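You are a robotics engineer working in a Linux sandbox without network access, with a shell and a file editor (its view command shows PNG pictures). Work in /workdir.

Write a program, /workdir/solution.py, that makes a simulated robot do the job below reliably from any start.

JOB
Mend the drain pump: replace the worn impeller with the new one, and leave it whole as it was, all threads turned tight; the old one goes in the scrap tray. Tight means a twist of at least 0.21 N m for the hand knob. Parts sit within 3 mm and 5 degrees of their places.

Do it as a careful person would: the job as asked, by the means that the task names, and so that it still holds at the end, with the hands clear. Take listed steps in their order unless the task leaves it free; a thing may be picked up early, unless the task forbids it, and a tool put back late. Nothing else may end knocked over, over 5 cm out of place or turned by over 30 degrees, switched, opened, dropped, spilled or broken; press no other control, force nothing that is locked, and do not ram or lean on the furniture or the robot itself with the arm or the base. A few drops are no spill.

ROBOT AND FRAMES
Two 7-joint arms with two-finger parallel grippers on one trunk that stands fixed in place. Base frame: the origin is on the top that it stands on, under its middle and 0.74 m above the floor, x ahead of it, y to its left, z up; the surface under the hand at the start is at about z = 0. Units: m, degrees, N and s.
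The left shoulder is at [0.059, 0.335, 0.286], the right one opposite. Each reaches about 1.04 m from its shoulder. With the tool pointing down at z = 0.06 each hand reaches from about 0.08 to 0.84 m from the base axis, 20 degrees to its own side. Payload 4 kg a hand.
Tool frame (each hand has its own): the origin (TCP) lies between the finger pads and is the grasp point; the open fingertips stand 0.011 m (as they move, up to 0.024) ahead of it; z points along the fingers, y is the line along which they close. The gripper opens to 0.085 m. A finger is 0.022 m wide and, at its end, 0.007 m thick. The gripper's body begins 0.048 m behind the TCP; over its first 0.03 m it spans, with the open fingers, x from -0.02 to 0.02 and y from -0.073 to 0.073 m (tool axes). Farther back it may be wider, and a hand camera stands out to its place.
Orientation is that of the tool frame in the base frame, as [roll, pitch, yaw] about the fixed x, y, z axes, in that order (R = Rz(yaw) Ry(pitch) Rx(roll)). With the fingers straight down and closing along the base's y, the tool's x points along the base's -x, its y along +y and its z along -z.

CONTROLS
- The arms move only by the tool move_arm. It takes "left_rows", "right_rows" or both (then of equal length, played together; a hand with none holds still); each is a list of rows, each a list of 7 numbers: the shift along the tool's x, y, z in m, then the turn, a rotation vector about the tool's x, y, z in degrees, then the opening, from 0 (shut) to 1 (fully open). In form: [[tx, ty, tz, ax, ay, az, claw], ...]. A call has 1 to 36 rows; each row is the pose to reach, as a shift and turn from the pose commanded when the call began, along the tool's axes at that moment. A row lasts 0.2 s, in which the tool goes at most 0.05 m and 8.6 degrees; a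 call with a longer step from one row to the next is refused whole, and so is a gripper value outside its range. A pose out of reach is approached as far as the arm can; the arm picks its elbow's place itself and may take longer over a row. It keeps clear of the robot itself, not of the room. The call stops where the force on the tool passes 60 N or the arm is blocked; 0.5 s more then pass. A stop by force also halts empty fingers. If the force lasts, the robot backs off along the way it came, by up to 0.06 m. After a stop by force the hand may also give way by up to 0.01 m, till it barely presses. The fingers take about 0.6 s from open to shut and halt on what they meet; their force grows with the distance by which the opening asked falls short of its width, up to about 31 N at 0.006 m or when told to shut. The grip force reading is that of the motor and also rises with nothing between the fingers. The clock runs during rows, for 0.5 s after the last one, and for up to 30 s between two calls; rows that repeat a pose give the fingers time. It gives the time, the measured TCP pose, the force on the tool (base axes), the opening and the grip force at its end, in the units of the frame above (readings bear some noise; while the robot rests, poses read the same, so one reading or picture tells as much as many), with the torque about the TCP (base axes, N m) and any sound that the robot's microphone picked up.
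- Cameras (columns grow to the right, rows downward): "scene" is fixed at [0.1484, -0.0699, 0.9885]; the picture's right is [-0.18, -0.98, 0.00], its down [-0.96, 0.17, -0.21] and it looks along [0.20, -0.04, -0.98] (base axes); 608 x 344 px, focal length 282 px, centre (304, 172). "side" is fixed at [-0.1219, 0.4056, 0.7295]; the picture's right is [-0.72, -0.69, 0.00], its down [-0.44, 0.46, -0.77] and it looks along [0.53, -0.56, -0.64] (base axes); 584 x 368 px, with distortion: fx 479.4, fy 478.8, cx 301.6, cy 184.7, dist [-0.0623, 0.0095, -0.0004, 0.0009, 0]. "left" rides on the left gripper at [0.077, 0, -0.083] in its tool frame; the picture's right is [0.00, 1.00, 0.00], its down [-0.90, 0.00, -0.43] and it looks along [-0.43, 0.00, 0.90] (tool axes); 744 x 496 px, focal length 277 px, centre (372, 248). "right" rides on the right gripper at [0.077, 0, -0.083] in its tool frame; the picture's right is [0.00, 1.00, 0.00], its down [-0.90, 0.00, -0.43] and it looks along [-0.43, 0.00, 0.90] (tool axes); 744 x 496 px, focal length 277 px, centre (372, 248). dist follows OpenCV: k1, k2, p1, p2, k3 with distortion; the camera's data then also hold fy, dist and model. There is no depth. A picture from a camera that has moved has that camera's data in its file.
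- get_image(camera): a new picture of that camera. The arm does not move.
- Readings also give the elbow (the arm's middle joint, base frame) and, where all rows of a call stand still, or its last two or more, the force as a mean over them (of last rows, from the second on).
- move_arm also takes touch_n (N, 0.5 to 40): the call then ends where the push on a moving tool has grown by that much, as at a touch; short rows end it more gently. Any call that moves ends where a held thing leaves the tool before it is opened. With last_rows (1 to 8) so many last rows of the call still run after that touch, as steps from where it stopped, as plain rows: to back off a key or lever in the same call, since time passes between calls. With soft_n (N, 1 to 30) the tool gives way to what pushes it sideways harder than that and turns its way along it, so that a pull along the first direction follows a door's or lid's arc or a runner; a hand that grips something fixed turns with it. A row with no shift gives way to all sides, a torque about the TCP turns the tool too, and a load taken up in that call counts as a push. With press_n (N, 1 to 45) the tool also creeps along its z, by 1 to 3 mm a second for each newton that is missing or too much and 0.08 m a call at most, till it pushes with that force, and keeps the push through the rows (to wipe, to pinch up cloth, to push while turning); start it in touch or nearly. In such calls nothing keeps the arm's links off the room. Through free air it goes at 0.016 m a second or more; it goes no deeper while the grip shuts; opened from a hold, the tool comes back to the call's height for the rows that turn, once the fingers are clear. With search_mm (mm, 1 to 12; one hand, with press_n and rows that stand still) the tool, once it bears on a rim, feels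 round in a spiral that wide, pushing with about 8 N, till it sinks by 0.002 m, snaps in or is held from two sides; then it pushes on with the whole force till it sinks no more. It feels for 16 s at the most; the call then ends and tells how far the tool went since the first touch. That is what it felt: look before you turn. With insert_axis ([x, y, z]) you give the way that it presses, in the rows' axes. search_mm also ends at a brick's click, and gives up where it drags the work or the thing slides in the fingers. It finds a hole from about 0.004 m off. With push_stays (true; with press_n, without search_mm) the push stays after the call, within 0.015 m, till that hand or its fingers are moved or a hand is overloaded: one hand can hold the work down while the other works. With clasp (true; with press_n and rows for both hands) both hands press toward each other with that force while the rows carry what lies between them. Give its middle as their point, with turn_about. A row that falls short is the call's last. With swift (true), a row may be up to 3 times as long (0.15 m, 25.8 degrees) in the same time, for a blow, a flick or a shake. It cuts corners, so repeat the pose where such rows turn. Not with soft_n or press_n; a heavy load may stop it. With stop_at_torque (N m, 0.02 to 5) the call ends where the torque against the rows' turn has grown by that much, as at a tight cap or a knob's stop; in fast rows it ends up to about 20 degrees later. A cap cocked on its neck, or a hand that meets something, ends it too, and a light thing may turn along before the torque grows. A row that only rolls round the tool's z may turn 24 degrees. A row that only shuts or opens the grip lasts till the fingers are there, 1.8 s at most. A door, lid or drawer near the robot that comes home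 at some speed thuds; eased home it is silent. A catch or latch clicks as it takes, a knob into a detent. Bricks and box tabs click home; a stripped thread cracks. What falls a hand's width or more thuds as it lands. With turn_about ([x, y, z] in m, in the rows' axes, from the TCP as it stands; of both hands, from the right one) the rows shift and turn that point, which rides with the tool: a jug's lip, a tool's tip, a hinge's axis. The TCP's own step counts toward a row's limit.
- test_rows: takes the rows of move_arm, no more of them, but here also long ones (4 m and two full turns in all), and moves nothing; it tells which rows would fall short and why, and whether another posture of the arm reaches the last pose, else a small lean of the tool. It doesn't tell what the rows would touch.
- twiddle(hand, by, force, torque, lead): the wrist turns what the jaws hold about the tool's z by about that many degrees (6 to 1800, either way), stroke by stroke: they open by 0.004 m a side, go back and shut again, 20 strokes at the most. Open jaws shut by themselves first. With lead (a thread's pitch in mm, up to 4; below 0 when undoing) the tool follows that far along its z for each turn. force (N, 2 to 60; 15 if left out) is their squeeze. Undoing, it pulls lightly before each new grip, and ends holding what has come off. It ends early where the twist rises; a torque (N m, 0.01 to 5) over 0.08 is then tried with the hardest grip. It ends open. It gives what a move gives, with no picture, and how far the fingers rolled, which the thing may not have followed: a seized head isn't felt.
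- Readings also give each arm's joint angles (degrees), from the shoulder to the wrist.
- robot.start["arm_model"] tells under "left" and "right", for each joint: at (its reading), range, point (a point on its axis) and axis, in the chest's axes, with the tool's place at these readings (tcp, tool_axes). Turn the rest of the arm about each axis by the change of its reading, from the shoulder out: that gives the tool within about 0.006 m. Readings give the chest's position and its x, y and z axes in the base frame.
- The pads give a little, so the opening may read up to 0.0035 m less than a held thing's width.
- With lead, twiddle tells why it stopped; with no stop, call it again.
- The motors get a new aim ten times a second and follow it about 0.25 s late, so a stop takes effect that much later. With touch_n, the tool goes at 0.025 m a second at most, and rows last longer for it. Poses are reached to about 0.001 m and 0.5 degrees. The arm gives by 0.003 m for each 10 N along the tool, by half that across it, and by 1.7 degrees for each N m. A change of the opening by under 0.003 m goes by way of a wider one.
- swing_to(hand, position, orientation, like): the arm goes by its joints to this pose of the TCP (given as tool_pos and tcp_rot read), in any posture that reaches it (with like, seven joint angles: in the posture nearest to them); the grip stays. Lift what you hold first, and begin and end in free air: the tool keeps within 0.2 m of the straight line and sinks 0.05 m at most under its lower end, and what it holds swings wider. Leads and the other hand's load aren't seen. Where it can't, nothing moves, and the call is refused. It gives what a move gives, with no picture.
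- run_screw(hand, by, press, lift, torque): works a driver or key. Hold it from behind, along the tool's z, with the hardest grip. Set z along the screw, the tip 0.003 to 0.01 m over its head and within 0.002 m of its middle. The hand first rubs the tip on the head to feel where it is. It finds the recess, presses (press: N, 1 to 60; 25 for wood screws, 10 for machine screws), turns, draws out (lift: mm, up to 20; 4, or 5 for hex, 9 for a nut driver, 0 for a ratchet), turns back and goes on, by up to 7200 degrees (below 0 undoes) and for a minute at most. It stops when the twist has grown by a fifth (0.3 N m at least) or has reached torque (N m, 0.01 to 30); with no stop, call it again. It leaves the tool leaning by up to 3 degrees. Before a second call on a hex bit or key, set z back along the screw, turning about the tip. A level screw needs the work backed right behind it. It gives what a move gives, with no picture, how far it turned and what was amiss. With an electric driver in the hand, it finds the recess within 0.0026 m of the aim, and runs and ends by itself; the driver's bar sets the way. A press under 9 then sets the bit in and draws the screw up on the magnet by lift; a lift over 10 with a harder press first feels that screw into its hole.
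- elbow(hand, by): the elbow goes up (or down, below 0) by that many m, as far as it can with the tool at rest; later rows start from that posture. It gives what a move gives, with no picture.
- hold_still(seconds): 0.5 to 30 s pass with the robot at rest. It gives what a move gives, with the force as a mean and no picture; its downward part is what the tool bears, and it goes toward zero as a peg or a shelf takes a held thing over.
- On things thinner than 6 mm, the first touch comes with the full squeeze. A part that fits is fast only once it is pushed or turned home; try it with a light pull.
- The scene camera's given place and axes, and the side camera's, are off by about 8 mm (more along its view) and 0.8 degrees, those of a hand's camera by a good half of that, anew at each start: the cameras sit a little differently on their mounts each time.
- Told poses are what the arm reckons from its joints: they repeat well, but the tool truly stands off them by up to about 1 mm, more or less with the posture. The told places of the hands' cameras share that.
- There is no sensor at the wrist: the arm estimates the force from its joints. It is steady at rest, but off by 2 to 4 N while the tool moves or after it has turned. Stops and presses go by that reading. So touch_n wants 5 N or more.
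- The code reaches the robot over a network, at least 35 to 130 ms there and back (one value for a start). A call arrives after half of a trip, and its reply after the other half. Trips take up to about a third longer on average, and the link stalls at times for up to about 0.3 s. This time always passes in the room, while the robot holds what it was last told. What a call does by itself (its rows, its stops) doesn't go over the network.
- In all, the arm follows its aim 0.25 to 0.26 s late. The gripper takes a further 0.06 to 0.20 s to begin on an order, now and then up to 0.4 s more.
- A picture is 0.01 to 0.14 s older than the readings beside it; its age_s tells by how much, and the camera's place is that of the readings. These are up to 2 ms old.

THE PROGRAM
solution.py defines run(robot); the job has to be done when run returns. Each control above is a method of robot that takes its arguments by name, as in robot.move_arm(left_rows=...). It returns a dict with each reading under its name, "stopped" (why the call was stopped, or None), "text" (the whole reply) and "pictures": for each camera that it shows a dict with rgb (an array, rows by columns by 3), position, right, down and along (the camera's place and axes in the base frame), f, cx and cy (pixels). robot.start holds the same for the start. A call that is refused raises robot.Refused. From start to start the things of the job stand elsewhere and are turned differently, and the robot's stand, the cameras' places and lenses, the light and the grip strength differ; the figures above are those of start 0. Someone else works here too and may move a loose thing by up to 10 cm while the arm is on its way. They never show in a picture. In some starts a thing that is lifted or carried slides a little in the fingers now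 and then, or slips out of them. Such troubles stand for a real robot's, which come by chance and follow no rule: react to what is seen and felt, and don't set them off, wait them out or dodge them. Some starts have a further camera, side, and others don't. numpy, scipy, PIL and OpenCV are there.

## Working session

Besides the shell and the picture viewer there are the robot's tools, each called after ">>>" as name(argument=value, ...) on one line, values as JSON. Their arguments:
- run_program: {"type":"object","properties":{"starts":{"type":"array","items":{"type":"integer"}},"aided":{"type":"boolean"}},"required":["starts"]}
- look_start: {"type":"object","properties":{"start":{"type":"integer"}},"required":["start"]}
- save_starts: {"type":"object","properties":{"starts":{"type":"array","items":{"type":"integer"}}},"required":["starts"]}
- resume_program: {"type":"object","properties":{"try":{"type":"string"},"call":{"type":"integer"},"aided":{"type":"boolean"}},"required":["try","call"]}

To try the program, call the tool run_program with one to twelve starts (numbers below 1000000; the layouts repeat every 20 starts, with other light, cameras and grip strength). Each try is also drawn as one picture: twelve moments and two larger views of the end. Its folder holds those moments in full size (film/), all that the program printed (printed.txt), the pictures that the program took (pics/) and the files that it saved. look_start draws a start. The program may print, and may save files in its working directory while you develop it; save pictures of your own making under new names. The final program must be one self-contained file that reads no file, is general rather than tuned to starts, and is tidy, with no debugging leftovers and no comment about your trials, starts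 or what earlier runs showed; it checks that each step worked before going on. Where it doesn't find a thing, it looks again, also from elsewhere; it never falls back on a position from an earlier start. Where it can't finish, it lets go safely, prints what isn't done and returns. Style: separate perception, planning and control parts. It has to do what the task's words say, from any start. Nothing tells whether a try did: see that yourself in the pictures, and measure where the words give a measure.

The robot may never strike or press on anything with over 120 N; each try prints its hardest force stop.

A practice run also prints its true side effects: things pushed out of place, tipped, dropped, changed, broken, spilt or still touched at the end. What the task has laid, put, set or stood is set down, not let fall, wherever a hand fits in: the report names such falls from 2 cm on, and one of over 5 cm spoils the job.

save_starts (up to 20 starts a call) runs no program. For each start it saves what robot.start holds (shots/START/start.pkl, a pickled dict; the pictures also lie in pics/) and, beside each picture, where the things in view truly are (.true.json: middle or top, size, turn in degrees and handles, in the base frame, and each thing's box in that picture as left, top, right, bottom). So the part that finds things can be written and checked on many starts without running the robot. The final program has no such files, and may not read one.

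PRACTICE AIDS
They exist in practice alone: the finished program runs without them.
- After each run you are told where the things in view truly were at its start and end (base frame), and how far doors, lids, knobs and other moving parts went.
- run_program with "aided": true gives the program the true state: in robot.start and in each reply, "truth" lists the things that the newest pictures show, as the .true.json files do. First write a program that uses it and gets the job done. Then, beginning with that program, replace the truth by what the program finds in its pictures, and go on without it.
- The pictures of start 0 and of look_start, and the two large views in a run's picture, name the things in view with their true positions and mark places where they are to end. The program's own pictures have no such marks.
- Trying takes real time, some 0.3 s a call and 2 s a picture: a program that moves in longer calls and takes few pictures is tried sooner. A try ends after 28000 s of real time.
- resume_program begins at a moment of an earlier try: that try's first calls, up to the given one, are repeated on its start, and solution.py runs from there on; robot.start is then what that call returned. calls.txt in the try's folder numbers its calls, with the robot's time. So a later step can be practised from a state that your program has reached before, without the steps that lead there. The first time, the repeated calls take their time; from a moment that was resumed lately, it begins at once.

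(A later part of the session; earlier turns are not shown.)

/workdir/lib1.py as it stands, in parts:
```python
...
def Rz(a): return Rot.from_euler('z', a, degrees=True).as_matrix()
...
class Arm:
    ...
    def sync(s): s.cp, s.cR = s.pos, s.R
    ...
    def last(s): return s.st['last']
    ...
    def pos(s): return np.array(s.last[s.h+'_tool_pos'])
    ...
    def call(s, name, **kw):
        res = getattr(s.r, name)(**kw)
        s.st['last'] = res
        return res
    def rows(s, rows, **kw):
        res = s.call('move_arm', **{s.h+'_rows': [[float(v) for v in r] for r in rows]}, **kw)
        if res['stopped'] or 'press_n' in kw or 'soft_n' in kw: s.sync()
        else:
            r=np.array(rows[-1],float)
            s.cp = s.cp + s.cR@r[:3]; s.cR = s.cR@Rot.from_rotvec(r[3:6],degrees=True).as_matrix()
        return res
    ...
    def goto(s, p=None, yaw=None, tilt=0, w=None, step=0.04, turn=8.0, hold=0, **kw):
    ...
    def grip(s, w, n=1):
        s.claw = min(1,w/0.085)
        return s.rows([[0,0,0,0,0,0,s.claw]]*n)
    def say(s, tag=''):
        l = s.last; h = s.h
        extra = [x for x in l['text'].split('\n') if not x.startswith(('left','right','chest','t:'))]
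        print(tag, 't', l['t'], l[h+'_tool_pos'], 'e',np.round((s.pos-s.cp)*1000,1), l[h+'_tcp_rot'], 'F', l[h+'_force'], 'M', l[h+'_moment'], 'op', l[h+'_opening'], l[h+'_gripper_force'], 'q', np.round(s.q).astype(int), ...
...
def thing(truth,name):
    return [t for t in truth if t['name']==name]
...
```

```bash
cd /workdir; cat > e6.py <<'EOF'
import json, sys
def run(robot):
    log=open('log.txt','w'); so=sys.stdout; sys.stdout=log
    try: job(robot)
    except Exception as e:
        import traceback; traceback.print_exc(file=log); print('EXC',repr(e),file=so)
    finally: sys.stdout=so; log.close(); pickle.dump(DATA,open('data.pkl','wb'))
DATA=[]
def job(robot):
    st={'last':robot.start}
    L,Rr=Arm(robot,'left',st),Arm(robot,'right',st)
    tr=robot.start['truth']
    c=np.array(thing(tr,'clamp plate')[0]['centre']); c[2]=0
    A,B=Rr,L
    obs=[(np.array(thing(tr,'new impeller')[0]['centre'][:2]),0.03),(np.array(thing(tr,'scrap tray')[0]['centre'][:2]),0.075),(c[:2],0.09)]
    S=[]
    for r in (0.065,0.05,0.02,0.02):
        best=None
        for x in np.arange(0.14,c[0]+0.04,0.01):
            for y in np.arange(-0.4,0.4,0.01):
                p=np.array([x,y])
                m=min(np.linalg.norm(p-o)-ro-r-0.015 for o,ro in obs)
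                if 0.27<np.hypot(x-.06,y+.335)<0.68 and np.hypot(x-.06,y-.335)>0.19:
                    d=np.linalg.norm(p-c[:2])+100*max(0,-m)
                    if best is None or d<best[0]: best=(d,p)
        obs.append((best[1],r)); S.append(np.r_[best[1],0])
    S=[S[2],S[3],S[0],S[1]]; print(S)
    def pic(tag,show=()):
        p=A.pic(); 
        for t in st['truth']:
            if any(n in t['name'] for n in show) and np.linalg.norm(np.array(t['centre'])[:2]-A.pos[:2])<(0.04 if 'knob' in t['name'] else 1):
                print('  T',tag,A.last['t'],t['name'],'rel',np.round((np.array(t['centre'])-A.pos)*1000,1),'yaw',t['yaw'],'tilt',t['tilt'],'op',A.opening)
        DATA.append(dict(tag=tag,cam={k:v for k,v in p.items() if k!='rgb'},pos=A.pos,R=A.R,op=A.opening,truth=st['truth'],hand=A.h))
    def Z(p,z): return np.array([p[0],p[1],z])
    def touch(p,z,step=0.002,n=5):
        R=A.cR; y=A.yaw; r=A.goto(Z(p,z),step=step,touch_n=n)
        if r['stopped']: A.cp=Z(p,A.pos[2]); A.cR=R; A.yaw=y
    def fly(p,z,yaw=None,w=None,hi=0.2):
        for q,kw in ((Z(A.cp,hi),{}),(Z(p,hi),dict(yaw=yaw,w=w)),(Z(p,z),{})):
            r=A.goto(q,**kw)
            if r['stopped']:
                A.say('STOP'); A.call('hold_still',seconds=2); A.say('hold'); pic('stop'); A.sync(); A.goto(Z(A.cp,0.25),w=0.085); pic('dropped'); print(st['truth']); raise RuntimeError(r['stopped'])
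    def put(name,p,z,yaw,w):
        pic('lifted '+name,[name]); fly(p,z+0.012,yaw); pic('carried '+name,[name]); touch(p,z-0.006); A.say('set'); A.grip(w); A.goto(Z(p,z+0.04)); pic('parked '+name,[name])
    def find(name,near,z,yaw):
        for i in range(3):
            fly(near,z+0.06,yaw,w=0.085); pic('find '+name)
            t=min([t for t in st['truth'] if name in t['name'] and t['centre'][2]<0.06],key=lambda t:np.linalg.norm(np.array(t['centre'][:2])-near[:2]))
            p=np.array(t['centre'])
            if name=='housing': p=p+Rz(t['yaw']+90)@[0.0138,0,0]
            d=np.linalg.norm(p[:2]-near[:2]); print('found',t,'moved',d)
            near=p
            if d<0.02: return p,t['yaw']
    def take(name,p,z,yaw,w):
        A.goto(Z(p,z+0.04),yaw=yaw,w=w); pic('over '+name,[name]); A.goto(Z(p,z),step=0.01); A.grip(0); A.say('grip '+name); pic('gripped '+name,[name])
    B.goto([0.33,0.55,0.38],yaw=60); B.say('park')
    for p in ((0.25,0.15),(0.28,-0.12)):
        A.goto(Z(p,0.33)); pic('overview')
    for yaw,tilt,o in ((0,0,(0,0,0.17)),(0,-25,(0.035,0,0.17)),(-90,0,(0,0,0.18)),(-180,0,(0,0,0.17)),(-270,0,(0,0,0.18))):
        A.goto(c+o,yaw=yaw,tilt=tilt); pic('calib')
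    A.say('calib')
    K=(c+[0,0.046,0],c-[0,0.046,0])
    for n,k in enumerate(K):
        z=0.143
        fly(k,0.17,-270,w=0.039); A.goto(Z(k,z),step=0.01)
        for i in range(10):
            A.grip(0)
            if i>=7: A.goto(Z(k,z+0.002))
            A.goto(yaw=18 if i!=7 else -90,turn=12); z+=0.0008
            if i>=7:
                A.goto(Z(k,z+0.003)); A.say('pull')
                if A.pos[2]>z+0.002: break
            A.goto(Z(k,z),w=0.039); A.goto(yaw=-270,turn=12)
        A.goto(Z(k,z+0.03),step=0.005)
        put('knob',S[n],0.0395,-90,0.045)
    fly(c,0.17,-90,w=0.058); take('plate',c,0.126,-90,0.058); A.goto(Z(c,0.17),step=0.005); put('plate',S[2],0.026,-90,0.058)
    fly(c,0.17,0,w=0.04); take('housing',c,0.128,0,0.04); A.goto(Z(c,0.18),step=0.005); put('housing',S[3],0.07,0,0.05)
    fly(c,0.15,-90,w=0.03); take('worn',c,0.106,-90,0.03); A.goto(Z(c,0.14),step=0.004)
    A.pic(cam='scene'); t=np.array((thing(st['truth'],'scrap tray') or thing(tr,'scrap tray'))[0]['centre'])
    put('worn',t,0.046,-90,0.04)
    def fit(name,p,z,yaw,w,above):
        A.goto(Z(A.cp,A.cp[2]+0.03),step=0.01); pic('lifted '+name,[name]); fly(p,z+above,yaw); A.goto(hold=1); pic('carried '+name,[name])
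        touch(p,z-0.003,n=6); A.say('fit '+name); 
        if A.pos[2]>z+0.0012:
            pic('stuck '+name,[name]); R=A.cR
            A.rows([[0,0,0,0,0,0,0]]*5,press_n=10,search_mm=3); A.say('search')
        pic('in '+name,[name])
        if name=='knob': return
        A.goto(Z(A.cp,A.pos[2]-0.004),hold=1); A.say('pressed'); A.goto(Z(A.cp,A.pos[2])); A.grip(w); A.goto(Z(p,z+0.04),step=0.01); pic('seated '+name,[name])
    p,y=find('new',np.array(thing(tr,'new impeller')[0]['centre']),0.042,0)
    yaw=(y+45)%90-45-(90 if p[1]>c[1] and p[0]>c[0] else 0)-(180 if p[1]<=c[1] and p[0]>c[0] else 0)
    take('new',p,0.042,yaw,0.03); fit('new',c,0.106,-90,0.03,0.025)
    p,y=find('housing',S[3],0.07,0); take('housing',p,0.07,(y+90+270)%360-270,0.04); fit('housing',c,0.128,0,0.04,0.04)
    p,y=find('plate',S[2],0.026,-90); take('plate',p,0.026,y%180-180,0.058); fit('plate',c,0.126,-90,0.058,0.036)
    for n,k in enumerate(K):
        p,y=find('knob',S[n],0.0395,-90); take('knob',p,0.0395,(y+90+18)%36-18-90,0.045); fit('knob',k,0.1495,18,0.039,0.012)
        z=A.pos[2]; A.goto(Z(k,z-0.0015))
        for i in range(7):
            A.goto(yaw=-270,turn=12); z-=0.0008
            if i==0:
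                A.goto(Z(k,z+0.003)); A.say('pull'); pic('caught',['knob'])
                if A.pos[2]>z+0.002: raise RuntimeError('not caught')
            A.goto(Z(k,z),w=0.039); A.goto(yaw=18,turn=12); A.grip(0)
        A.goto(yaw=18-72,turn=12); lag=[]
        for j in range(25):
            A.goto(yaw=A.yaw-8); lag.append(round(float((A.last['right_tcp_rot'][2]-A.yaw)%360-180),1))
            if len(lag)>3 and min(lag[-2:])>np.median(lag[:3])+0.8: break
        print('lag',lag, 'over',72+8*len(lag)-144); A.say('tight'); A.grip(0.039); A.say('open'); A.goto(Z(k,0.18),step=0.01); pic('tight',['knob'])
    fly(c,0.18,0,w=0.085); pic('end')
EOF
cat lib1.py e6.py > solution.py
```

```text
(no output)
```

>>> run_program(starts=[1,4,5,6,7,8,9,10,11,12,13,27], aided=true)

```text
start 1: the program ran to its end; ended at 666 s after 385 calls; force stops 0; side effects: none; picture: runs/007_start1/film.png
truly, at the start (base frame, m): new impeller middle [0.157, -0.036, 0.014], turned 21.0 degrees; pump housing middle [0.311, 0.1, 0.094], turned -90.0 degrees; clamp plate middle [0.325, 0.1, 0.108], turned -90.0 degrees; hand knob middle [0.325, 0.146, 0.116], turned -90.0 degrees; hand knob middle [0.325, 0.054, 0.116], turned -90.0 degrees; bomba scrap top [0.395, -0.19, 0.004], turned -90.0 degrees; leaflet middle [0.516, 0.133, 0.133], turned -77.0 degrees; scrap tray middle [0.395, -0.19, 0.012], turned -90.0 degrees
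truly, at the end (base frame, m): new impeller middle [0.325, 0.1, 0.078], turned -90.0 degrees; pump housing middle [0.311, 0.1, 0.094], turned -90.0 degrees; clamp plate middle [0.324, 0.1, 0.108], turned -91.0 degrees; hand knob middle [0.325, 0.146, 0.116], turned -74.0 degrees; hand knob middle [0.325, 0.054, 0.117], turned 53.0 degrees; worn impeller middle [0.395, -0.189, 0.018], turned -90.0 degrees; bomba scrap top [0.395, -0.19, 0.004], turned -90.0 degrees; leaflet middle [0.516, 0.133, 0.133], turned -77.0 degrees; scrap tray middle [0.395, -0.19, 0.012], turned -90.0 degrees

start 4: the program ran to its end; ended at 691 s after 397 calls; force stops 0; side effects: none; picture: runs/007_start4/film.png
truly, at the start (base frame, m): new impeller middle [0.42, 0.09, 0.014], turned 167.0 degrees; pump housing middle [0.311, 0.05, 0.094], turned -90.0 degrees; clamp plate middle [0.325, 0.05, 0.108], turned -90.0 degrees; hand knob middle [0.325, 0.096, 0.116], turned -90.0 degrees; hand knob middle [0.325, 0.004, 0.116], turned -90.0 degrees; bomba scrap top [0.389, -0.093, 0.004], turned 151.0 degrees; scrap tray middle [0.389, -0.093, 0.012], turned 151.0 degrees; leaflet middle [0.602, 0.091, 0.133], turned -92.0 degrees
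truly, at the end (base frame, m): new impeller middle [0.325, 0.05, 0.078], turned -180.0 degrees; pump housing middle [0.311, 0.05, 0.094], turned -90.0 degrees; clamp plate middle [0.325, 0.05, 0.108], turned -90.0 degrees; hand knob middle [0.325, 0.096, 0.116], turned -74.0 degrees; hand knob middle [0.325, 0.004, 0.117], turned -126.0 degrees; worn impeller middle [0.389, -0.093, 0.018], turned -90.0 degrees; bomba scrap top [0.389, -0.093, 0.004], turned 151.0 degrees; scrap tray middle [0.389, -0.093, 0.012], turned 151.0 degrees; leaflet middle [0.602, 0.091, 0.133], turned -92.0 degrees

start 5: the program ran to its end; ended at 689 s after 381 calls; force stops 0; side effects: none; picture: runs/007_start5/film.png
truly, at the start (base frame, m): new impeller middle [0.207, 0.273, 0.014], turned -177.0 degrees; pump housing middle [0.211, 0.15, 0.094], turned -90.0 degrees; clamp plate middle [0.225, 0.15, 0.108], turned -90.0 degrees; hand knob middle [0.225, 0.196, 0.116], turned -90.0 degrees; hand knob middle [0.225, 0.104, 0.116], turned -90.0 degrees; bomba scrap top [0.295, -0.14, 0.004], turned -90.0 degrees; leaflet middle [0.472, 0.176, 0.133], turned -101.0 degrees; scrap tray middle [0.295, -0.14, 0.012], turned -90.0 degrees
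truly, at the end (base frame, m): new impeller middle [0.206, 0.256, 0.014], turned -177.0 degrees; pump housing middle [0.245, -0.01, 0.036], turned -90.0 degrees; clamp plate middle [0.31, 0.127, 0.008], turned -92.0 degrees; hand knob middle [0.225, 0.196, 0.116], turned -56.0 degrees; hand knob middle [0.225, 0.104, 0.116], turned 55.0 degrees; worn impeller middle [0.295, -0.14, 0.018], turned -81.0 degrees; bomba scrap top [0.295, -0.14, 0.004], turned -90.0 degrees; leaflet middle [0.472, 0.176, 0.133], turned -101.0 degrees; scrap tray middle [0.295, -0.14, 0.012], turned -90.0 degrees

start 6: the program ran to its end; ended at 703 s after 385 calls; force stops 0; side effects: none; picture: runs/007_start6/film.png
truly, at the start (base frame, m): new impeller middle [0.133, 0.067, 0.014], turned -173.0 degrees; pump housing middle [0.261, 0.15, 0.094], turned -90.0 degrees; clamp plate middle [0.275, 0.15, 0.108], turned -90.0 degrees; hand knob middle [0.275, 0.196, 0.116], turned -90.0 degrees; hand knob middle [0.275, 0.104, 0.116], turned -90.0 degrees; bomba scrap top [0.345, -0.14, 0.004], turned -90.0 degrees; scrap tray middle [0.345, -0.14, 0.012], turned -90.0 degrees; leaflet middle [0.499, 0.233, 0.133], turned -72.0 degrees
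truly, at the end (base frame, m): new impeller middle [0.275, 0.15, 0.078], turned 90.0 degrees; pump housing middle [0.193, 0.312, 0.036], turned -78.0 degrees; clamp plate middle [0.274, 0.149, 0.085], turned -90.0 degrees; hand knob middle [0.275, 0.196, 0.116], turned 54.0 degrees; hand knob middle [0.275, 0.104, 0.119], turned -144.0 degrees; worn impeller middle [0.345, -0.14, 0.018], turned -90.0 degrees; bomba scrap top [0.345, -0.14, 0.004], turned -90.0 degrees; leaflet middle [0.499, 0.233, 0.133], turned -72.0 degrees; scrap tray middle [0.345, -0.14, 0.012], turned -90.0 degrees

start 7: the program ran to its end; ended at 660 s after 391 calls; force stops 0; side effects: none; picture: runs/007_start7/film.png
truly, at the start (base frame, m): new impeller middle [0.214, 0.09, 0.014], turned 125.0 degrees; pump housing middle [0.311, 0.1, 0.094], turned -90.0 degrees; clamp plate middle [0.325, 0.1, 0.108], turned -90.0 degrees; hand knob middle [0.325, 0.146, 0.116], turned -90.0 degrees; hand knob middle [0.325, 0.054, 0.116], turned -90.0 degrees; bomba scrap top [0.395, -0.19, 0.004], turned -90.0 degrees; scrap tray middle [0.395, -0.19, 0.012], turned -90.0 degrees; leaflet middle [0.599, 0.102, 0.133], turned -94.0 degrees
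truly, at the end (base frame, m): new impeller middle [0.325, 0.1, 0.078], turned 0.0 degrees; pump housing middle [0.311, 0.1, 0.094], turned -91.0 degrees; clamp plate middle [0.325, 0.1, 0.108], turned -91.0 degrees; hand knob middle [0.325, 0.146, 0.116], turned -75.0 degrees; hand knob middle [0.325, 0.054, 0.117], turned 53.0 degrees; worn impeller middle [0.395, -0.19, 0.018], turned -90.0 degrees; bomba scrap top [0.395, -0.19, 0.004], turned -90.0 degrees; leaflet middle [0.599, 0.102, 0.133], turned -94.0 degrees; scrap tray middle [0.395, -0.19, 0.012], turned -90.0 degrees

start 8: the program ran to its end; ended at 657 s after 391 calls; force stops 0; side effects: none; picture: runs/007_start8/film.png
truly, at the start (base frame, m): new impeller middle [0.412, -0.019, 0.014], turned 37.0 degrees; pump housing middle [0.311, 0.15, 0.094], turned -90.0 degrees; clamp plate middle [0.325, 0.15, 0.108], turned -90.0 degrees; hand knob middle [0.325, 0.196, 0.116], turned -90.0 degrees; hand knob middle [0.325, 0.104, 0.116], turned -90.0 degrees; worn impeller middle [0.325, 0.15, 0.078], turned -90.0 degrees; bomba scrap top [0.395, -0.14, 0.004], turned -90.0 degrees; leaflet middle [0.499, 0.248, 0.133], turned -89.0 degrees; scrap tray middle [0.395, -0.14, 0.012], turned -90.0 degrees
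truly, at the end (base frame, m): new impeller middle [0.325, 0.15, 0.078], turned 90.0 degrees; pump housing middle [0.311, 0.15, 0.094], turned -90.0 degrees; clamp plate middle [0.325, 0.15, 0.108], turned -91.0 degrees; hand knob middle [0.325, 0.196, 0.116], turned -74.0 degrees; hand knob middle [0.325, 0.104, 0.117], turned 53.0 degrees; worn impeller middle [0.396, -0.14, 0.018], turned -90.0 degrees; bomba scrap top [0.395, -0.14, 0.004], turned -90.0 degrees; leaflet middle [0.5, 0.249, 0.133], turned -89.0 degrees; scrap tray middle [0.395, -0.14, 0.012], turned -90.0 degrees

start 9: the program ran to its end; ended at 697 s after 391 calls; force stops 0; side effects: none; picture: runs/007_start9/film.png
truly, at the start (base frame, m): new impeller middle [0.346, 0.003, 0.014], turned 48.0 degrees; pump housing middle [0.311, 0.15, 0.094], turned -90.0 degrees; clamp plate middle [0.325, 0.15, 0.108], turned -90.0 degrees; hand knob middle [0.325, 0.196, 0.116], turned -90.0 degrees; hand knob middle [0.325, 0.104, 0.116], turned -90.0 degrees; bomba scrap top [0.198, -0.065, 0.004], turned -162.0 degrees; leaflet middle [0.541, 0.135, 0.133], turned -86.0 degrees; scrap tray middle [0.198, -0.065, 0.012], turned -162.0 degrees
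truly, at the end (base frame, m): new impeller middle [0.391, 0.03, 0.014], turned 50.0 degrees; pump housing middle [0.311, 0.15, 0.094], turned -91.0 degrees; clamp plate middle [0.324, 0.15, 0.108], turned -91.0 degrees; hand knob middle [0.325, 0.196, 0.116], turned -74.0 degrees; hand knob middle [0.325, 0.104, 0.117], turned 53.0 degrees; worn impeller middle [0.195, -0.065, 0.018], turned -90.0 degrees; bomba scrap top [0.198, -0.065, 0.004], turned -162.0 degrees; leaflet middle [0.541, 0.135, 0.133], turned -86.0 degrees; scrap tray middle [0.198, -0.065, 0.012], turned -162.0 degrees

start 10: the program ran to its end; ended at 659 s after 391 calls; force stops 0; side effects: none; picture: runs/007_start10/film.png
truly, at the start (base frame, m): new impeller middle [0.225, 0.03, 0.014], turned -44.0 degrees; pump housing middle [0.211, 0.15, 0.094], turned -90.0 degrees; clamp plate middle [0.225, 0.15, 0.108], turned -90.0 degrees; hand knob middle [0.225, 0.196, 0.116], turned -90.0 degrees; hand knob middle [0.225, 0.104, 0.116], turned -90.0 degrees; bomba scrap top [0.295, -0.14, 0.004], turned -90.0 degrees; scrap tray middle [0.295, -0.14, 0.012], turned -90.0 degrees; leaflet middle [0.443, 0.208, 0.133], turned -80.0 degrees
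truly, at the end (base frame, m): new impeller middle [0.225, 0.15, 0.078], turned -90.0 degrees; pump housing middle [0.211, 0.151, 0.094], turned -90.0 degrees; clamp plate middle [0.224, 0.15, 0.108], turned -90.0 degrees; hand knob middle [0.225, 0.196, 0.116], turned -74.0 degrees; hand knob middle [0.225, 0.104, 0.117], turned 54.0 degrees; worn impeller middle [0.296, -0.14, 0.018], turned -90.0 degrees; bomba scrap top [0.295, -0.14, 0.004], turned -90.0 degrees; leaflet middle [0.443, 0.208, 0.133], turned -80.0 degrees; scrap tray middle [0.295, -0.14, 0.012], turned -90.0 degrees

start 11: the program ran to its end; ended at 686 s after 393 calls; force stops 0; side effects: none; picture: runs/007_start11/film.png
truly, at the start (base frame, m): new impeller middle [0.135, -0.05, 0.014], turned 177.0 degrees; pump housing middle [0.311, 0.1, 0.094], turned -90.0 degrees; clamp plate middle [0.325, 0.1, 0.108], turned -90.0 degrees; hand knob middle [0.325, 0.146, 0.116], turned -90.0 degrees; hand knob middle [0.325, 0.054, 0.116], turned -90.0 degrees; worn impeller middle [0.325, 0.1, 0.078], turned -90.0 degrees; bomba scrap top [0.395, -0.19, 0.004], turned -90.0 degrees; scrap tray middle [0.395, -0.19, 0.012], turned -90.0 degrees; leaflet middle [0.575, 0.176, 0.133], turned -81.0 degrees
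truly, at the end (base frame, m): new impeller middle [0.325, 0.1, 0.078], turned 80.0 degrees; pump housing middle [0.311, 0.1, 0.094], turned -92.0 degrees; clamp plate middle [0.325, 0.1, 0.108], turned -90.0 degrees; hand knob middle [0.325, 0.146, 0.117], turned -110.0 degrees; hand knob middle [0.325, 0.054, 0.118], turned 62.0 degrees; worn impeller middle [0.395, -0.189, 0.018], turned -90.0 degrees; bomba scrap top [0.395, -0.19, 0.004], turned -90.0 degrees; leaflet middle [0.575, 0.176, 0.133], turned -81.0 degrees; scrap tray middle [0.395, -0.19, 0.012], turned -90.0 degrees

start 12: the program ran to its end; ended at 720 s after 395 calls; force stops 0; side effects: none; picture: runs/007_start12/film.png
truly, at the start (base frame, m): new impeller middle [0.268, -0.022, 0.014], turned 98.0 degrees; pump housing middle [0.311, 0.1, 0.094], turned -90.0 degrees; clamp plate middle [0.325, 0.1, 0.108], turned -90.0 degrees; hand knob middle [0.325, 0.146, 0.116], turned -90.0 degrees; hand knob middle [0.325, 0.054, 0.116], turned -90.0 degrees; worn impeller middle [0.325, 0.1, 0.078], turned -90.0 degrees; bomba scrap top [0.395, -0.19, 0.004], turned -90.0 degrees; leaflet middle [0.521, 0.111, 0.133], turned -89.0 degrees; scrap tray middle [0.395, -0.19, 0.012], turned -90.0 degrees
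truly, at the end (base frame, m): new impeller middle [0.325, 0.1, 0.078], turned 0.0 degrees; pump housing middle [0.311, 0.1, 0.094], turned -90.0 degrees; clamp plate middle [0.324, 0.1, 0.108], turned -91.0 degrees; hand knob middle [0.325, 0.146, 0.116], turned -75.0 degrees; hand knob middle [0.325, 0.054, 0.117], turned -72.0 degrees; worn impeller middle [0.396, -0.189, 0.018], turned -90.0 degrees; bomba scrap top [0.395, -0.19, 0.004], turned -90.0 degrees; leaflet middle [0.521, 0.111, 0.133], turned -89.0 degrees; scrap tray middle [0.395, -0.19, 0.012], turned -90.0 degrees

start 13: the program ran to its end; ended at 679 s after 393 calls; force stops 0; side effects: none; picture: runs/007_start13/film.png
truly, at the start (base frame, m): new impeller middle [0.271, -0.124, 0.014], turned 113.0 degrees; pump housing middle [0.311, 0.05, 0.094], turned -90.0 degrees; clamp plate middle [0.325, 0.05, 0.108], turned -90.0 degrees; hand knob middle [0.325, 0.096, 0.116], turned -90.0 degrees; hand knob middle [0.325, 0.004, 0.116], turned -90.0 degrees; worn impeller middle [0.325, 0.05, 0.078], turned -90.0 degrees; bomba scrap top [0.375, -0.162, 0.004], turned 3.0 degrees; scrap tray middle [0.375, -0.162, 0.012], turned 3.0 degrees; leaflet middle [0.573, 0.104, 0.133], turned -87.0 degrees
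truly, at the end (base frame, m): new impeller middle [0.325, 0.05, 0.078], turned 0.0 degrees; pump housing middle [0.311, 0.05, 0.094], turned -90.0 degrees; clamp plate middle [0.326, 0.051, 0.109], turned -90.0 degrees; hand knob middle [0.325, 0.096, 0.116], turned -76.0 degrees; hand knob middle [0.325, 0.004, 0.12], turned 144.0 degrees; worn impeller middle [0.376, -0.161, 0.018], turned -90.0 degrees; bomba scrap top [0.375, -0.162, 0.004], turned 3.0 degrees; leaflet middle [0.573, 0.104, 0.133], turned -87.0 degrees; scrap tray middle [0.375, -0.162, 0.012], turned 3.0 degrees

start 27: the program ran to its end; ended at 695 s after 391 calls; force stops 0; side effects: none; picture: runs/007_start27/film.png
truly, at the start (base frame, m): new impeller middle [0.214, 0.091, 0.014], turned 125.0 degrees; pump housing middle [0.311, 0.1, 0.094], turned -90.0 degrees; clamp plate middle [0.325, 0.1, 0.108], turned -90.0 degrees; hand knob middle [0.325, 0.146, 0.116], turned -90.0 degrees; hand knob middle [0.325, 0.054, 0.116], turned -90.0 degrees; bomba scrap top [0.395, -0.19, 0.004], turned -90.0 degrees; leaflet middle [0.599, 0.102, 0.133], turned -94.0 degrees; scrap tray middle [0.395, -0.19, 0.012], turned -90.0 degrees
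truly, at the end (base frame, m): new impeller middle [0.325, 0.1, 0.078], turned 0.0 degrees; pump housing middle [0.311, 0.1, 0.094], turned -91.0 degrees; clamp plate middle [0.324, 0.1, 0.108], turned -90.0 degrees; hand knob middle [0.325, 0.146, 0.116], turned -74.0 degrees; hand knob middle [0.325, 0.054, 0.117], turned 53.0 degrees; worn impeller middle [0.395, -0.19, 0.018], turned -90.0 degrees; bomba scrap top [0.395, -0.19, 0.004], turned -90.0 degrees; leaflet middle [0.599, 0.102, 0.133], turned -94.0 degrees; scrap tray middle [0.395, -0.19, 0.012], turned -90.0 degrees
```

```bash
cd /workdir; ls runs/007_start1; df -h . | tail -1
```

```text
calls.txt
data.pkl
film
film.png
log.txt
pics
printed.txt
solution.py
/dev/vda        252G  2.1G   80G   3% /
```

```bash
cd /workdir; for s in 1 4 5 6 7 8 9 10 11 12 13 27; do echo == $s; python3 - <<EOF
import re,numpy as np
L=open('runs/007_start$s/log.txt').read().split('\n')
ref=None
for l in L:
    if l.startswith('found'):
        m=float(l.split('moved')[1])
        if m>0.004: print('  moved',l[14:60],round(m,3))
    elif l.startswith('lag'): print('  ',l.replace(', ',' '))
    elif l.startswith('search'): print('  ',l[:45],l[l.find("] ['")+2:][:250])
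    elif l.startswith('  T'):
        m=re.match(r'  T (\w+) ?(\w*) ([\d.]+) (.*) rel \[(.*)\] yaw (\S+) tilt (\S+) op (\S+)',l)
        tag,nm,t,_,rel,yaw,tilt,op=m.groups(); rel=np.array(rel.split(),float)
        if tag in('gripped',) or (tag=='lifted' and ref is None): ref=rel
        if tag in('lifted','carried','stuck','in','caught') and (float(tilt)>0 or (ref is not None and abs(rel[2]-ref[2])>1.3 and tag!='caught') or (nm!='housing' and np.hypot(*rel[:2])>1.8)) and abs(rel).max()<50: print(l)
        if tag=='gripped' and np.hypot(*rel[:2])>16: print(l)
        if tag in('parked','seated','tight'): ref=None
EOF
done
```

```text
== 1
  T lifted knob 123.3 hand knob rel [  0.3   0.2 -25.8] yaw -53.0 tilt 3 op 0.0299
  T carried knob 126.6 hand knob rel [ -0.1   0.  -26.1] yaw -53.0 tilt 3 op 0.0299
  T lifted knob 236.4 hand knob rel [  0.1  -0.6 -26.4] yaw -53.0 tilt 4 op 0.0299
  T carried knob 241.1 hand knob rel [  0.   -0.2 -26.8] yaw -53.0 tilt 4 op 0.0299
  T lifted new 316.8 new impeller rel [  0.2   0.2 -29. ] yaw 21.0 tilt 1 op 0.015
  T carried new 323.4 new impeller rel [  0.4  -0.1 -28.1] yaw -90.0 tilt 1 op 0.015
  T in new 327.2 new impeller rel [  0.1   0.1 -28.6] yaw -90.0 tilt 1 op 0.015
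  moved  'pump housing', 'centre': [0.299, -0.056, 0.0 0.033
  moved  'pump housing', 'centre': [0.34, -0.063, 0.03 0.042
   lag [0.0 -0.1 0.1 0.1 -0.1 -0.1 0.1 0.1 -0.1 0.1 -0.1 0.0 0.1 0.0 -0.1 0.2 0.0 0.0 -0.1 0.2 0.0 -0.2 0.2 0.1 0.1] over 128
   lag [0.5 0.3 0.4 0.7 0.9 0.6 0.9 0.8 0.7 1.9 1.3] over 16
== 4
  T lifted knob 257.0 hand knob rel [  0.2  -0.2 -27.2] yaw -124.0 tilt 1 op 0.0304
  T carried knob 262.6 hand knob rel [ -0.2  -0.1 -26.7] yaw 128.0 tilt 1 op 0.0304
   lag [0.0 -0.1 -0.1 0.1 -0.2 0.1 0.0 0.1 -0.1 -0.3 -0.1 0.2 0.0 -0.2 0.2 0.0 0.1 -0.2 0.2 0.0 0.1 -0.1 -0.1 0.0 -0.2] over 128
   lag [0.8 0.7 0.6 0.6 0.9 0.6 1.1 1.0 0.9 1.4 1.2 0.8 0.6 1.2 1.4 0.9 0.8 0.5 1.5 1.3 0.9 0.3 1.2 1.2 1.3] over 128
== 5
  T lifted knob 125.7 hand knob rel [ -0.6   0.  -27.5] yaw -53.0 tilt 1 op 0.03
  T carried knob 129.4 hand knob rel [  0.3   0.5 -27.7] yaw -53.0 tilt 1 op 0.03
  T carried plate 265.2 clamp plate rel [ -0.1   0.2 -20.5] yaw -90.0 tilt 0 op 0.044
  T lifted worn 300.3 worn impeller rel [  0.3   0.3 -27.4] yaw -90.0 tilt 1 op 0.0147
  T carried worn 305.3 worn impeller rel [ -0.4   0.9 -30.4] yaw -81.0 tilt 2 op 0.0145
  T gripped new 318.5 new impeller rel [ -7.1  16.1 -31.4] yaw -177.0 tilt 0 op 0.0
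  T gripped housing 345.4 pump housing rel [ 15.1  37.4 -33.7] yaw -90.0 tilt 0 op 0.0
  T gripped plate 372.1 clamp plate rel [ 23.8  21.5 -20.2] yaw -98.0 tilt 0 op 0.0032
  T lifted plate 373.4 clamp plate rel [ 23.5  21.4 -20.4] yaw -97.0 tilt 0 op 0.0027
  T carried plate 378.4 clamp plate rel [ 23.5  21.6 -20.1] yaw -97.0 tilt 0 op 0.0027
  T stuck plate 381.8 clamp plate rel [ 23.4  21.4 -19.5] yaw -97.0 tilt 0 op 0.0027
   search t 399.1 [0.2205, 0.1153, 0.1403] e [0. ['the right tool went since the first touch: [0.0038, -0.0004, -0.0001]']
  T in plate 399.1 clamp plate rel [ 23.5  20.7 -19.3] yaw -98.0 tilt 0 op 0.0027
  T carried knob 420.2 hand knob rel [ -1.7  -0.5 -20.8] yaw 56.0 tilt 1 op 0.03
  T in knob 422.7 hand knob rel [ -1.8  -0.3 -21. ] yaw 56.0 tilt 1 op 0.03
   lag [1.5 1.2 1.3 1.5 1.1 1.2 1.2 1.3 1.4 1.1 1.2 1.0 1.3 1.1 1.1 1.2 1.1 1.1 1.1 1.2 1.5 1.6 1.8 2.4 1.9] over 128
  T lifted knob 554.4 hand knob rel [ -0.2   4.8 -29.4] yaw -52.0 tilt 1 op 0.03
  T carried knob 561.2 hand knob rel [ -4.6  -1.2 -29. ] yaw 56.0 tilt 1 op 0.03
  T stuck knob 563.3 hand knob rel [ -4.3  -0.8 -28.9] yaw 56.0 tilt 1 op 0.03
   search t 573.5 [0.229, 0.1048, 0.1513] e [0.  ['the right tool went since the first touch: [0.0045, 0.0029, -0.0025]', 'stopped in row 5 (right hand): it sank and bears again, or is held from two sides; the commanded pose is now the measured one']
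  T in knob 573.5 hand knob rel [ -4.   -0.8 -29.3] yaw 56.0 tilt 0 op 0.03
  T caught 580.8 hand knob rel [  0.1  -3.6 -28.7] yaw 127.0 tilt 0 op 0.03
   lag [0.2 0.1 0.1 0.1 0.0 0.0 0.4 0.7 0.8 1.5 1.2] over 16
== 6
  T lifted knob 126.4 hand knob rel [  0.4  -0.1 -26. ] yaw -53.0 tilt 3 op 0.0301
  T carried knob 130.1 hand knob rel [ -0.3  -0.3 -28.9] yaw -54.0 tilt 3 op 0.0301
  T lifted knob 242.4 hand knob rel [  0.6   0.  -26.2] yaw -52.0 tilt 3 op 0.0304
  T carried knob 246.5 hand knob rel [  0.2   1.  -29. ] yaw -54.0 tilt 2 op 0.0301
  T carried new 333.0 new impeller rel [  0.1   0.3 -27.7] yaw 91.0 tilt 1 op 0.0147
  moved  'pump housing', 'centre': [0.198, 0.314, 0.03 0.058
  T gripped housing 356.0 pump housing rel [-39.8  -0.3 -33.5] yaw -78.0 tilt 0 op 0.0
  T gripped plate 382.1 clamp plate rel [-20.8   3.5 -20.2] yaw -90.0 tilt 0 op 0.0029
  T lifted plate 383.4 clamp plate rel [-20.    3.6 -19.9] yaw -90.0 tilt 0 op 0.0029
  T carried plate 388.5 clamp plate rel [-20.6   3.9 -19.8] yaw -90.0 tilt 0 op 0.0029
  T stuck plate 392.1 clamp plate rel [-20.8   3.7 -19.3] yaw -90.0 tilt 1 op 0.0029
   search t 397.7 [0.2965, 0.1457, 0.105] e [0.  ['the right tool went since the first touch: [0.0005, -0.0035, -0.0352]', 'stopped in row 5 (right hand): it sank and bears again, or is held from two sides; the commanded pose is now the measured one']
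  T in plate 397.7 clamp plate rel [-20.5   3.3 -20. ] yaw -90.0 tilt 1 op 0.0029
  T carried knob 419.5 hand knob rel [ -0.1  -0.4 -28.9] yaw 54.0 tilt 0 op 0.0301
  T in knob 421.7 hand knob rel [ -0.3  -0.2 -28.6] yaw 54.0 tilt 0 op 0.0301
   lag [0.1 0.1 0.0 -0.2 0.0 0.1 0.3 0.6 0.7 1.1 1.0] over 16
  T carried knob 553.9 hand knob rel [ -0.3  -0.2 -30.9] yaw 54.0 tilt 0 op 0.0301
  T stuck knob 555.8 hand knob rel [  0.   -0.1 -31.9] yaw 54.0 tilt 0 op 0.0301
   search t 573.1 [0.2753, 0.1042, 0.1534] e [0. ['the right tool went since the first touch: [0.0003, 0.0, -0.0006]']
  T in knob 573.1 hand knob rel [ -0.3  -0.2 -31.4] yaw 52.0 tilt 0 op 0.0301
   lag [0.9 1.0 0.9 1.1 1.1 1.3 1.3 1.1 1.5 1.2 1.4 1.7 1.5 1.2 1.5 1.5 1.4 1.4 1.3 1.3 1.3 1.2 1.5 1.3 1.4] over 128
== 7
  T lifted knob 124.0 hand knob rel [  0.   -0.8 -27.1] yaw -52.0 tilt 4 op 0.0304
  T carried knob 127.8 hand knob rel [  0.4  -0.4 -27.1] yaw -52.0 tilt 4 op 0.0304
  T lifted knob 239.5 hand knob rel [  0.    0.5 -27.6] yaw -53.0 tilt 4 op 0.03
  T carried knob 243.9 hand knob rel [  0.9   0.3 -27.5] yaw -53.0 tilt 4 op 0.03
  T lifted housing 278.4 pump housing rel [-14.3  -0.3 -33.5] yaw -90.0 tilt 1 op 0.024
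  T carried housing 281.8 pump housing rel [-13.6   0.3 -33.2] yaw -90.0 tilt 1 op 0.024
   lag [0.2 0.1 0.1 0.0 0.0 0.1 0.2 0.3 0.2 0.0 0.0 0.2 0.3 0.1 0.1 0.3 0.1 0.1 0.2 0.0 0.0 0.2 0.1 0.2 0.2] over 128
   lag [0.9 0.8 0.6 0.9 0.8 0.8 0.9 1.1 0.9 1.6 1.4 1.1 0.7 1.3 1.0 0.9 0.9 0.5 1.6 0.9 1.0 0.5 1.3 1.3 1.0] over 128
== 8
  T lifted knob 124.3 hand knob rel [  0.9   0.5 -26.8] yaw -54.0 tilt 2 op 0.0299
  T carried knob 127.7 hand knob rel [  0.3   0.8 -26.6] yaw -53.0 tilt 2 op 0.0299
  T lifted knob 239.5 hand knob rel [  0.4   0.2 -27.2] yaw -54.0 tilt 3 op 0.0299
  T carried knob 243.5 hand knob rel [  0.6   1.  -27.7] yaw -54.0 tilt 3 op 0.0299
   lag [-0.2 -0.5 -0.4 -0.4 -0.1 -0.2 -0.4 -0.3 -0.3 -0.1 -0.1 -0.4 -0.3 -0.4 -0.3 -0.1 0.2 0.2 0.1 0.0 0.1 -0.1 -0.2 -0.1 0.2] over 128
  T carried knob 529.5 hand knob rel [  0.9   0.6 -27.3] yaw 54.0 tilt 1 op 0.0299
   lag [0.5 0.5 0.3 0.6 0.6 0.7 0.9 0.7 1.0 1.0 0.7 1.0 0.5 1.2 1.5 1.2 0.5 0.5 2.1 1.2 0.6 0.1 1.2 1.3 0.9] over 128
== 9
  T lifted knob 127.3 hand knob rel [ -0.2  -1.2 -26.9] yaw -53.0 tilt 4 op 0.03
  T carried knob 131.1 hand knob rel [  0.1  -1.7 -27.9] yaw -53.0 tilt 4 op 0.03
  T lifted knob 246.5 hand knob rel [  0.2  -0.7 -26.9] yaw -52.0 tilt 4 op 0.0305
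  T carried knob 250.2 hand knob rel [ -0.1   0.1 -27.7] yaw -52.0 tilt 4 op 0.0305
  T lifted housing 286.5 pump housing rel [-13.9  -0.9 -34.1] yaw -90.0 tilt 1 op 0.024
  T gripped new 330.9 new impeller rel [ 44.8  27.8 -27.6] yaw 50.0 tilt 0 op 0.0
   lag [0.0 0.0 0.0 0.0 0.1 0.0 0.0 0.2 0.0 0.1 0.1 0.1 0.0 0.2 0.2 -0.2 0.1 0.2 0.2 0.2 -0.1 0.2 0.3 0.1 0.1] over 128
  T in knob 564.3 hand knob rel [ -0.3  -0.9 -28. ] yaw 54.0 tilt 0 op 0.03
   lag [0.7 0.6 0.5 0.4 0.7 0.8 1.0 0.8 0.9 1.6 1.3 1.0 0.8 1.0 1.3 1.0 0.7 0.4 1.7 1.2 1.2 0.1 1.2 1.2 1.1] over 128
== 10
  T lifted knob 237.3 hand knob rel [ -0.4  -0.1 -27. ] yaw -53.0 tilt 1 op 0.0304
  T carried knob 240.6 hand knob rel [  0.4  -0.1 -26.1] yaw -53.0 tilt 1 op 0.0304
  T lifted new 314.2 new impeller rel [  0.    0.2 -27.7] yaw -44.0 tilt 1 op 0.0148
  T carried new 319.2 new impeller rel [ -0.2   0.4 -28.4] yaw -90.0 tilt 1 op 0.0148
  T in new 322.9 new impeller rel [  0.5   0.5 -28.3] yaw -90.0 tilt 1 op 0.0148
   lag [-0.1 -0.1 0.0 0.0 0.0 0.0 0.0 0.0 0.1 0.1 0.0 0.0 -0.2 -0.2 -0.2 0.0 0.0 0.1 0.1 0.2 0.0 0.0 -0.1 0.1 0.1] over 128
  T in knob 531.1 hand knob rel [ -0.5   0.1 -27.6] yaw 55.0 tilt 0 op 0.0299
   lag [0.7 0.7 0.9 0.6 0.6 1.0 0.8 0.9 1.0 1.2 1.2 0.9 0.2 1.3 1.2 1.3 0.5 0.5 1.5 1.3 1.0 0.4 1.4 1.3 1.1] over 128
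== 11
  T lifted knob 125.7 hand knob rel [  0.   -1.  -26.2] yaw -53.0 tilt 3 op 0.03
  T carried knob 129.9 hand knob rel [  0.2  -0.6 -26.4] yaw -53.0 tilt 3 op 0.03
  T lifted new 318.5 new impeller rel [  0.5   0.  -27.9] yaw 177.0 tilt 1 op 0.0149
  T carried new 324.7 new impeller rel [ -0.1  -0.9 -28.1] yaw 81.0 tilt 1 op 0.0149
  T carried knob 398.9 hand knob rel [ -0.2   0.1 -31.1] yaw 54.0 tilt 0 op 0.03
  T stuck knob 401.2 hand knob rel [  0.   -0.5 -31.3] yaw 54.0 tilt 0 op 0.03
   search t 418.4 [0.3246, 0.1463, 0.1525] e [0. ['the right tool went since the first touch: [-0.0002, 0.0, -0.0008]']
  T in knob 418.4 hand knob rel [  0.4  -0.3 -30.5] yaw 52.0 tilt 0 op 0.03
   lag [-0.4 -0.5 -0.2 -0.3 -0.6 -0.3 -0.5 -0.5 -0.2 -0.3 -0.4 -0.3 -0.4 -0.2 -0.2 -0.6 -0.1 -0.5 -0.5 -0.4 -0.1 -0.4 -0.4 -0.4 -0.4] over 128
  T lifted knob 550.1 hand knob rel [  0.2   6.5 -19.5] yaw -54.0 tilt 0 op 0.03
  T carried knob 556.8 hand knob rel [ -6.1  -2.5 -19.2] yaw 53.0 tilt 1 op 0.03
  T in knob 559.3 hand knob rel [ -6.4  -2.7 -19.2] yaw 53.0 tilt 1 op 0.03
  T caught 566.2 hand knob rel [ -0.1  -6.8 -19. ] yaw 125.0 tilt 0 op 0.03
   lag [-0.6 -0.5 -0.5 -0.4 -0.5 -0.5 -0.6 -0.7 -0.9 -0.5 -0.9 -0.6 -0.8 -0.8 -1.0 -0.7 -0.9 -0.8 -0.7 -0.7 -0.6 -0.6 -0.5 -0.6 -0.6] over 128
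== 12
  T lifted knob 131.7 hand knob rel [  0.1  -0.2 -26.7] yaw -53.0 tilt 2 op 0.0301
  T carried knob 135.4 hand knob rel [  0.   -0.4 -27. ] yaw -53.0 tilt 2 op 0.0301
  T carried plate 278.1 clamp plate rel [ -0.2  -0.2 -21.6] yaw -90.0 tilt 0 op 0.044
  T lifted new 339.9 new impeller rel [ -0.9   0.5 -27.5] yaw 98.0 tilt 1 op 0.0149
  T carried new 346.9 new impeller rel [  0.2   0.7 -28.3] yaw 0.0 tilt 1 op 0.0149
  T stuck new 349.0 new impeller rel [  0.2   0.8 -27.8] yaw 0.0 tilt 1 op 0.0149
   search t 352.1 [0.3255, 0.0992, 0.1058] e [0. ['the right tool went since the first touch: [-0.0002, -0.0014, -0.0169]', 'stopped in row 5 (right hand): it sank and bears again, or is held from two sides; the commanded pose is now the measured one']
  T carried knob 426.8 hand knob rel [  0.1   0.1 -30. ] yaw 54.0 tilt 0 op 0.0301
  T stuck knob 429.3 hand knob rel [ -0.1   0.  -29.9] yaw 54.0 tilt 0 op 0.0301
   search t 446.7 [0.3257, 0.1457, 0.1512] e [0. ['the right tool went since the first touch: [0.0004, -0.0001, -0.0007]']
  T in knob 446.7 hand knob rel [ -0.7   0.3 -29.2] yaw 54.0 tilt 0 op 0.0301
   lag [-1.2 -0.9 -1.0 -1.0 -0.9 -0.9 -1.0 -1.1 -0.9 -0.8 -1.0 -1.2 -1.2 -0.8 -1.2 -0.9 -1.1 -1.0 -0.9 -0.7 -0.9 -0.9 -1.3 -1.0 -1.0] over 128
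  T lifted knob 580.3 hand knob rel [  0.    3.3 -24.8] yaw -55.0 tilt 0 op 0.0301
  T carried knob 587.2 hand knob rel [ -2.8  -0.5 -24.4] yaw 53.0 tilt 1 op 0.0301
  T in knob 589.3 hand knob rel [ -2.3  -0.5 -24.7] yaw 53.0 tilt 1 op 0.0301
  T caught 596.6 hand knob rel [  0.2  -2.7 -24.8] yaw 125.0 tilt 0 op 0.0301
   lag [-0.9 -0.9 -0.9 -0.8 -1.2 -1.1 -0.9 -0.9 -0.9 -1.2 -1.0 -0.7 -0.9 -0.7 -0.8 -1.0 -0.7 -0.7 -0.7 -0.5 -0.6 -0.5 -0.7 -0.4 -0.4] over 128
== 13
  T lifted knob 129.0 hand knob rel [  0.   -0.1 -26.6] yaw -53.0 tilt 1 op 0.0301
  T carried knob 133.3 hand knob rel [  0.7  -0.4 -27.1] yaw -53.0 tilt 1 op 0.0301
  T lifted worn 302.2 worn impeller rel [  0.6   0.5 -28.2] yaw -90.0 tilt 1 op 0.0147
  T carried worn 307.3 worn impeller rel [ -0.5   0.  -28.5] yaw -90.0 tilt 1 op 0.0147
   lag [0.2 0.0 0.0 -0.2 -0.1 0.2 0.0 0.1 0.1 0.0 0.2 0.1 0.1 0.1 0.2 -0.1 -0.1 0.2 -0.2 0.0 0.1 0.3 0.2 -0.2 -0.1] over 128
   search t 553.7 [0.3254, 0.0037, 0.1497] e [0. ['the right tool went since the first touch: [0.0002, -0.0008, 0.0]']
   lag [0.1 0.1 0.0 0.0 0.0 0.1 0.0 0.1 0.3 0.0 0.1 0.3 0.1 0.4 0.2 0.3 0.2 0.3 0.2 0.5 0.2 0.3 0.2 0.3 0.4] over 128
== 27
  T lifted knob 130.8 hand knob rel [  0.2   0.3 -26.1] yaw -52.0 tilt 4 op 0.0304
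  T carried knob 135.5 hand knob rel [ -0.6  -0.3 -26.5] yaw -52.0 tilt 4 op 0.0304
  T lifted new 332.3 new impeller rel [  0.4  -0.6 -28.3] yaw 125.0 tilt 1 op 0.0149
  T carried new 340.0 new impeller rel [  0.    0.5 -28. ] yaw 1.0 tilt 1 op 0.0149
  T in new 343.8 new impeller rel [ -0.6   0.  -28.2] yaw 1.0 tilt 1 op 0.0149
   lag [0.0 0.1 0.0 0.0 0.1 0.1 0.2 0.3 0.2 0.2 0.0 0.1 -0.1 0.3 0.1 0.0 0.0 0.3 0.2 0.1 0.1 0.2 -0.1 0.2 0.1] over 128
   lag [0.8 0.8 0.8 0.9 0.9 0.9 1.0 0.9 1.2 1.5 1.0 0.8 0.5 0.9 1.3 1.0 0.7 0.7 1.4 1.5 0.8 0.2 1.0 1.3 0.9] over 128
```

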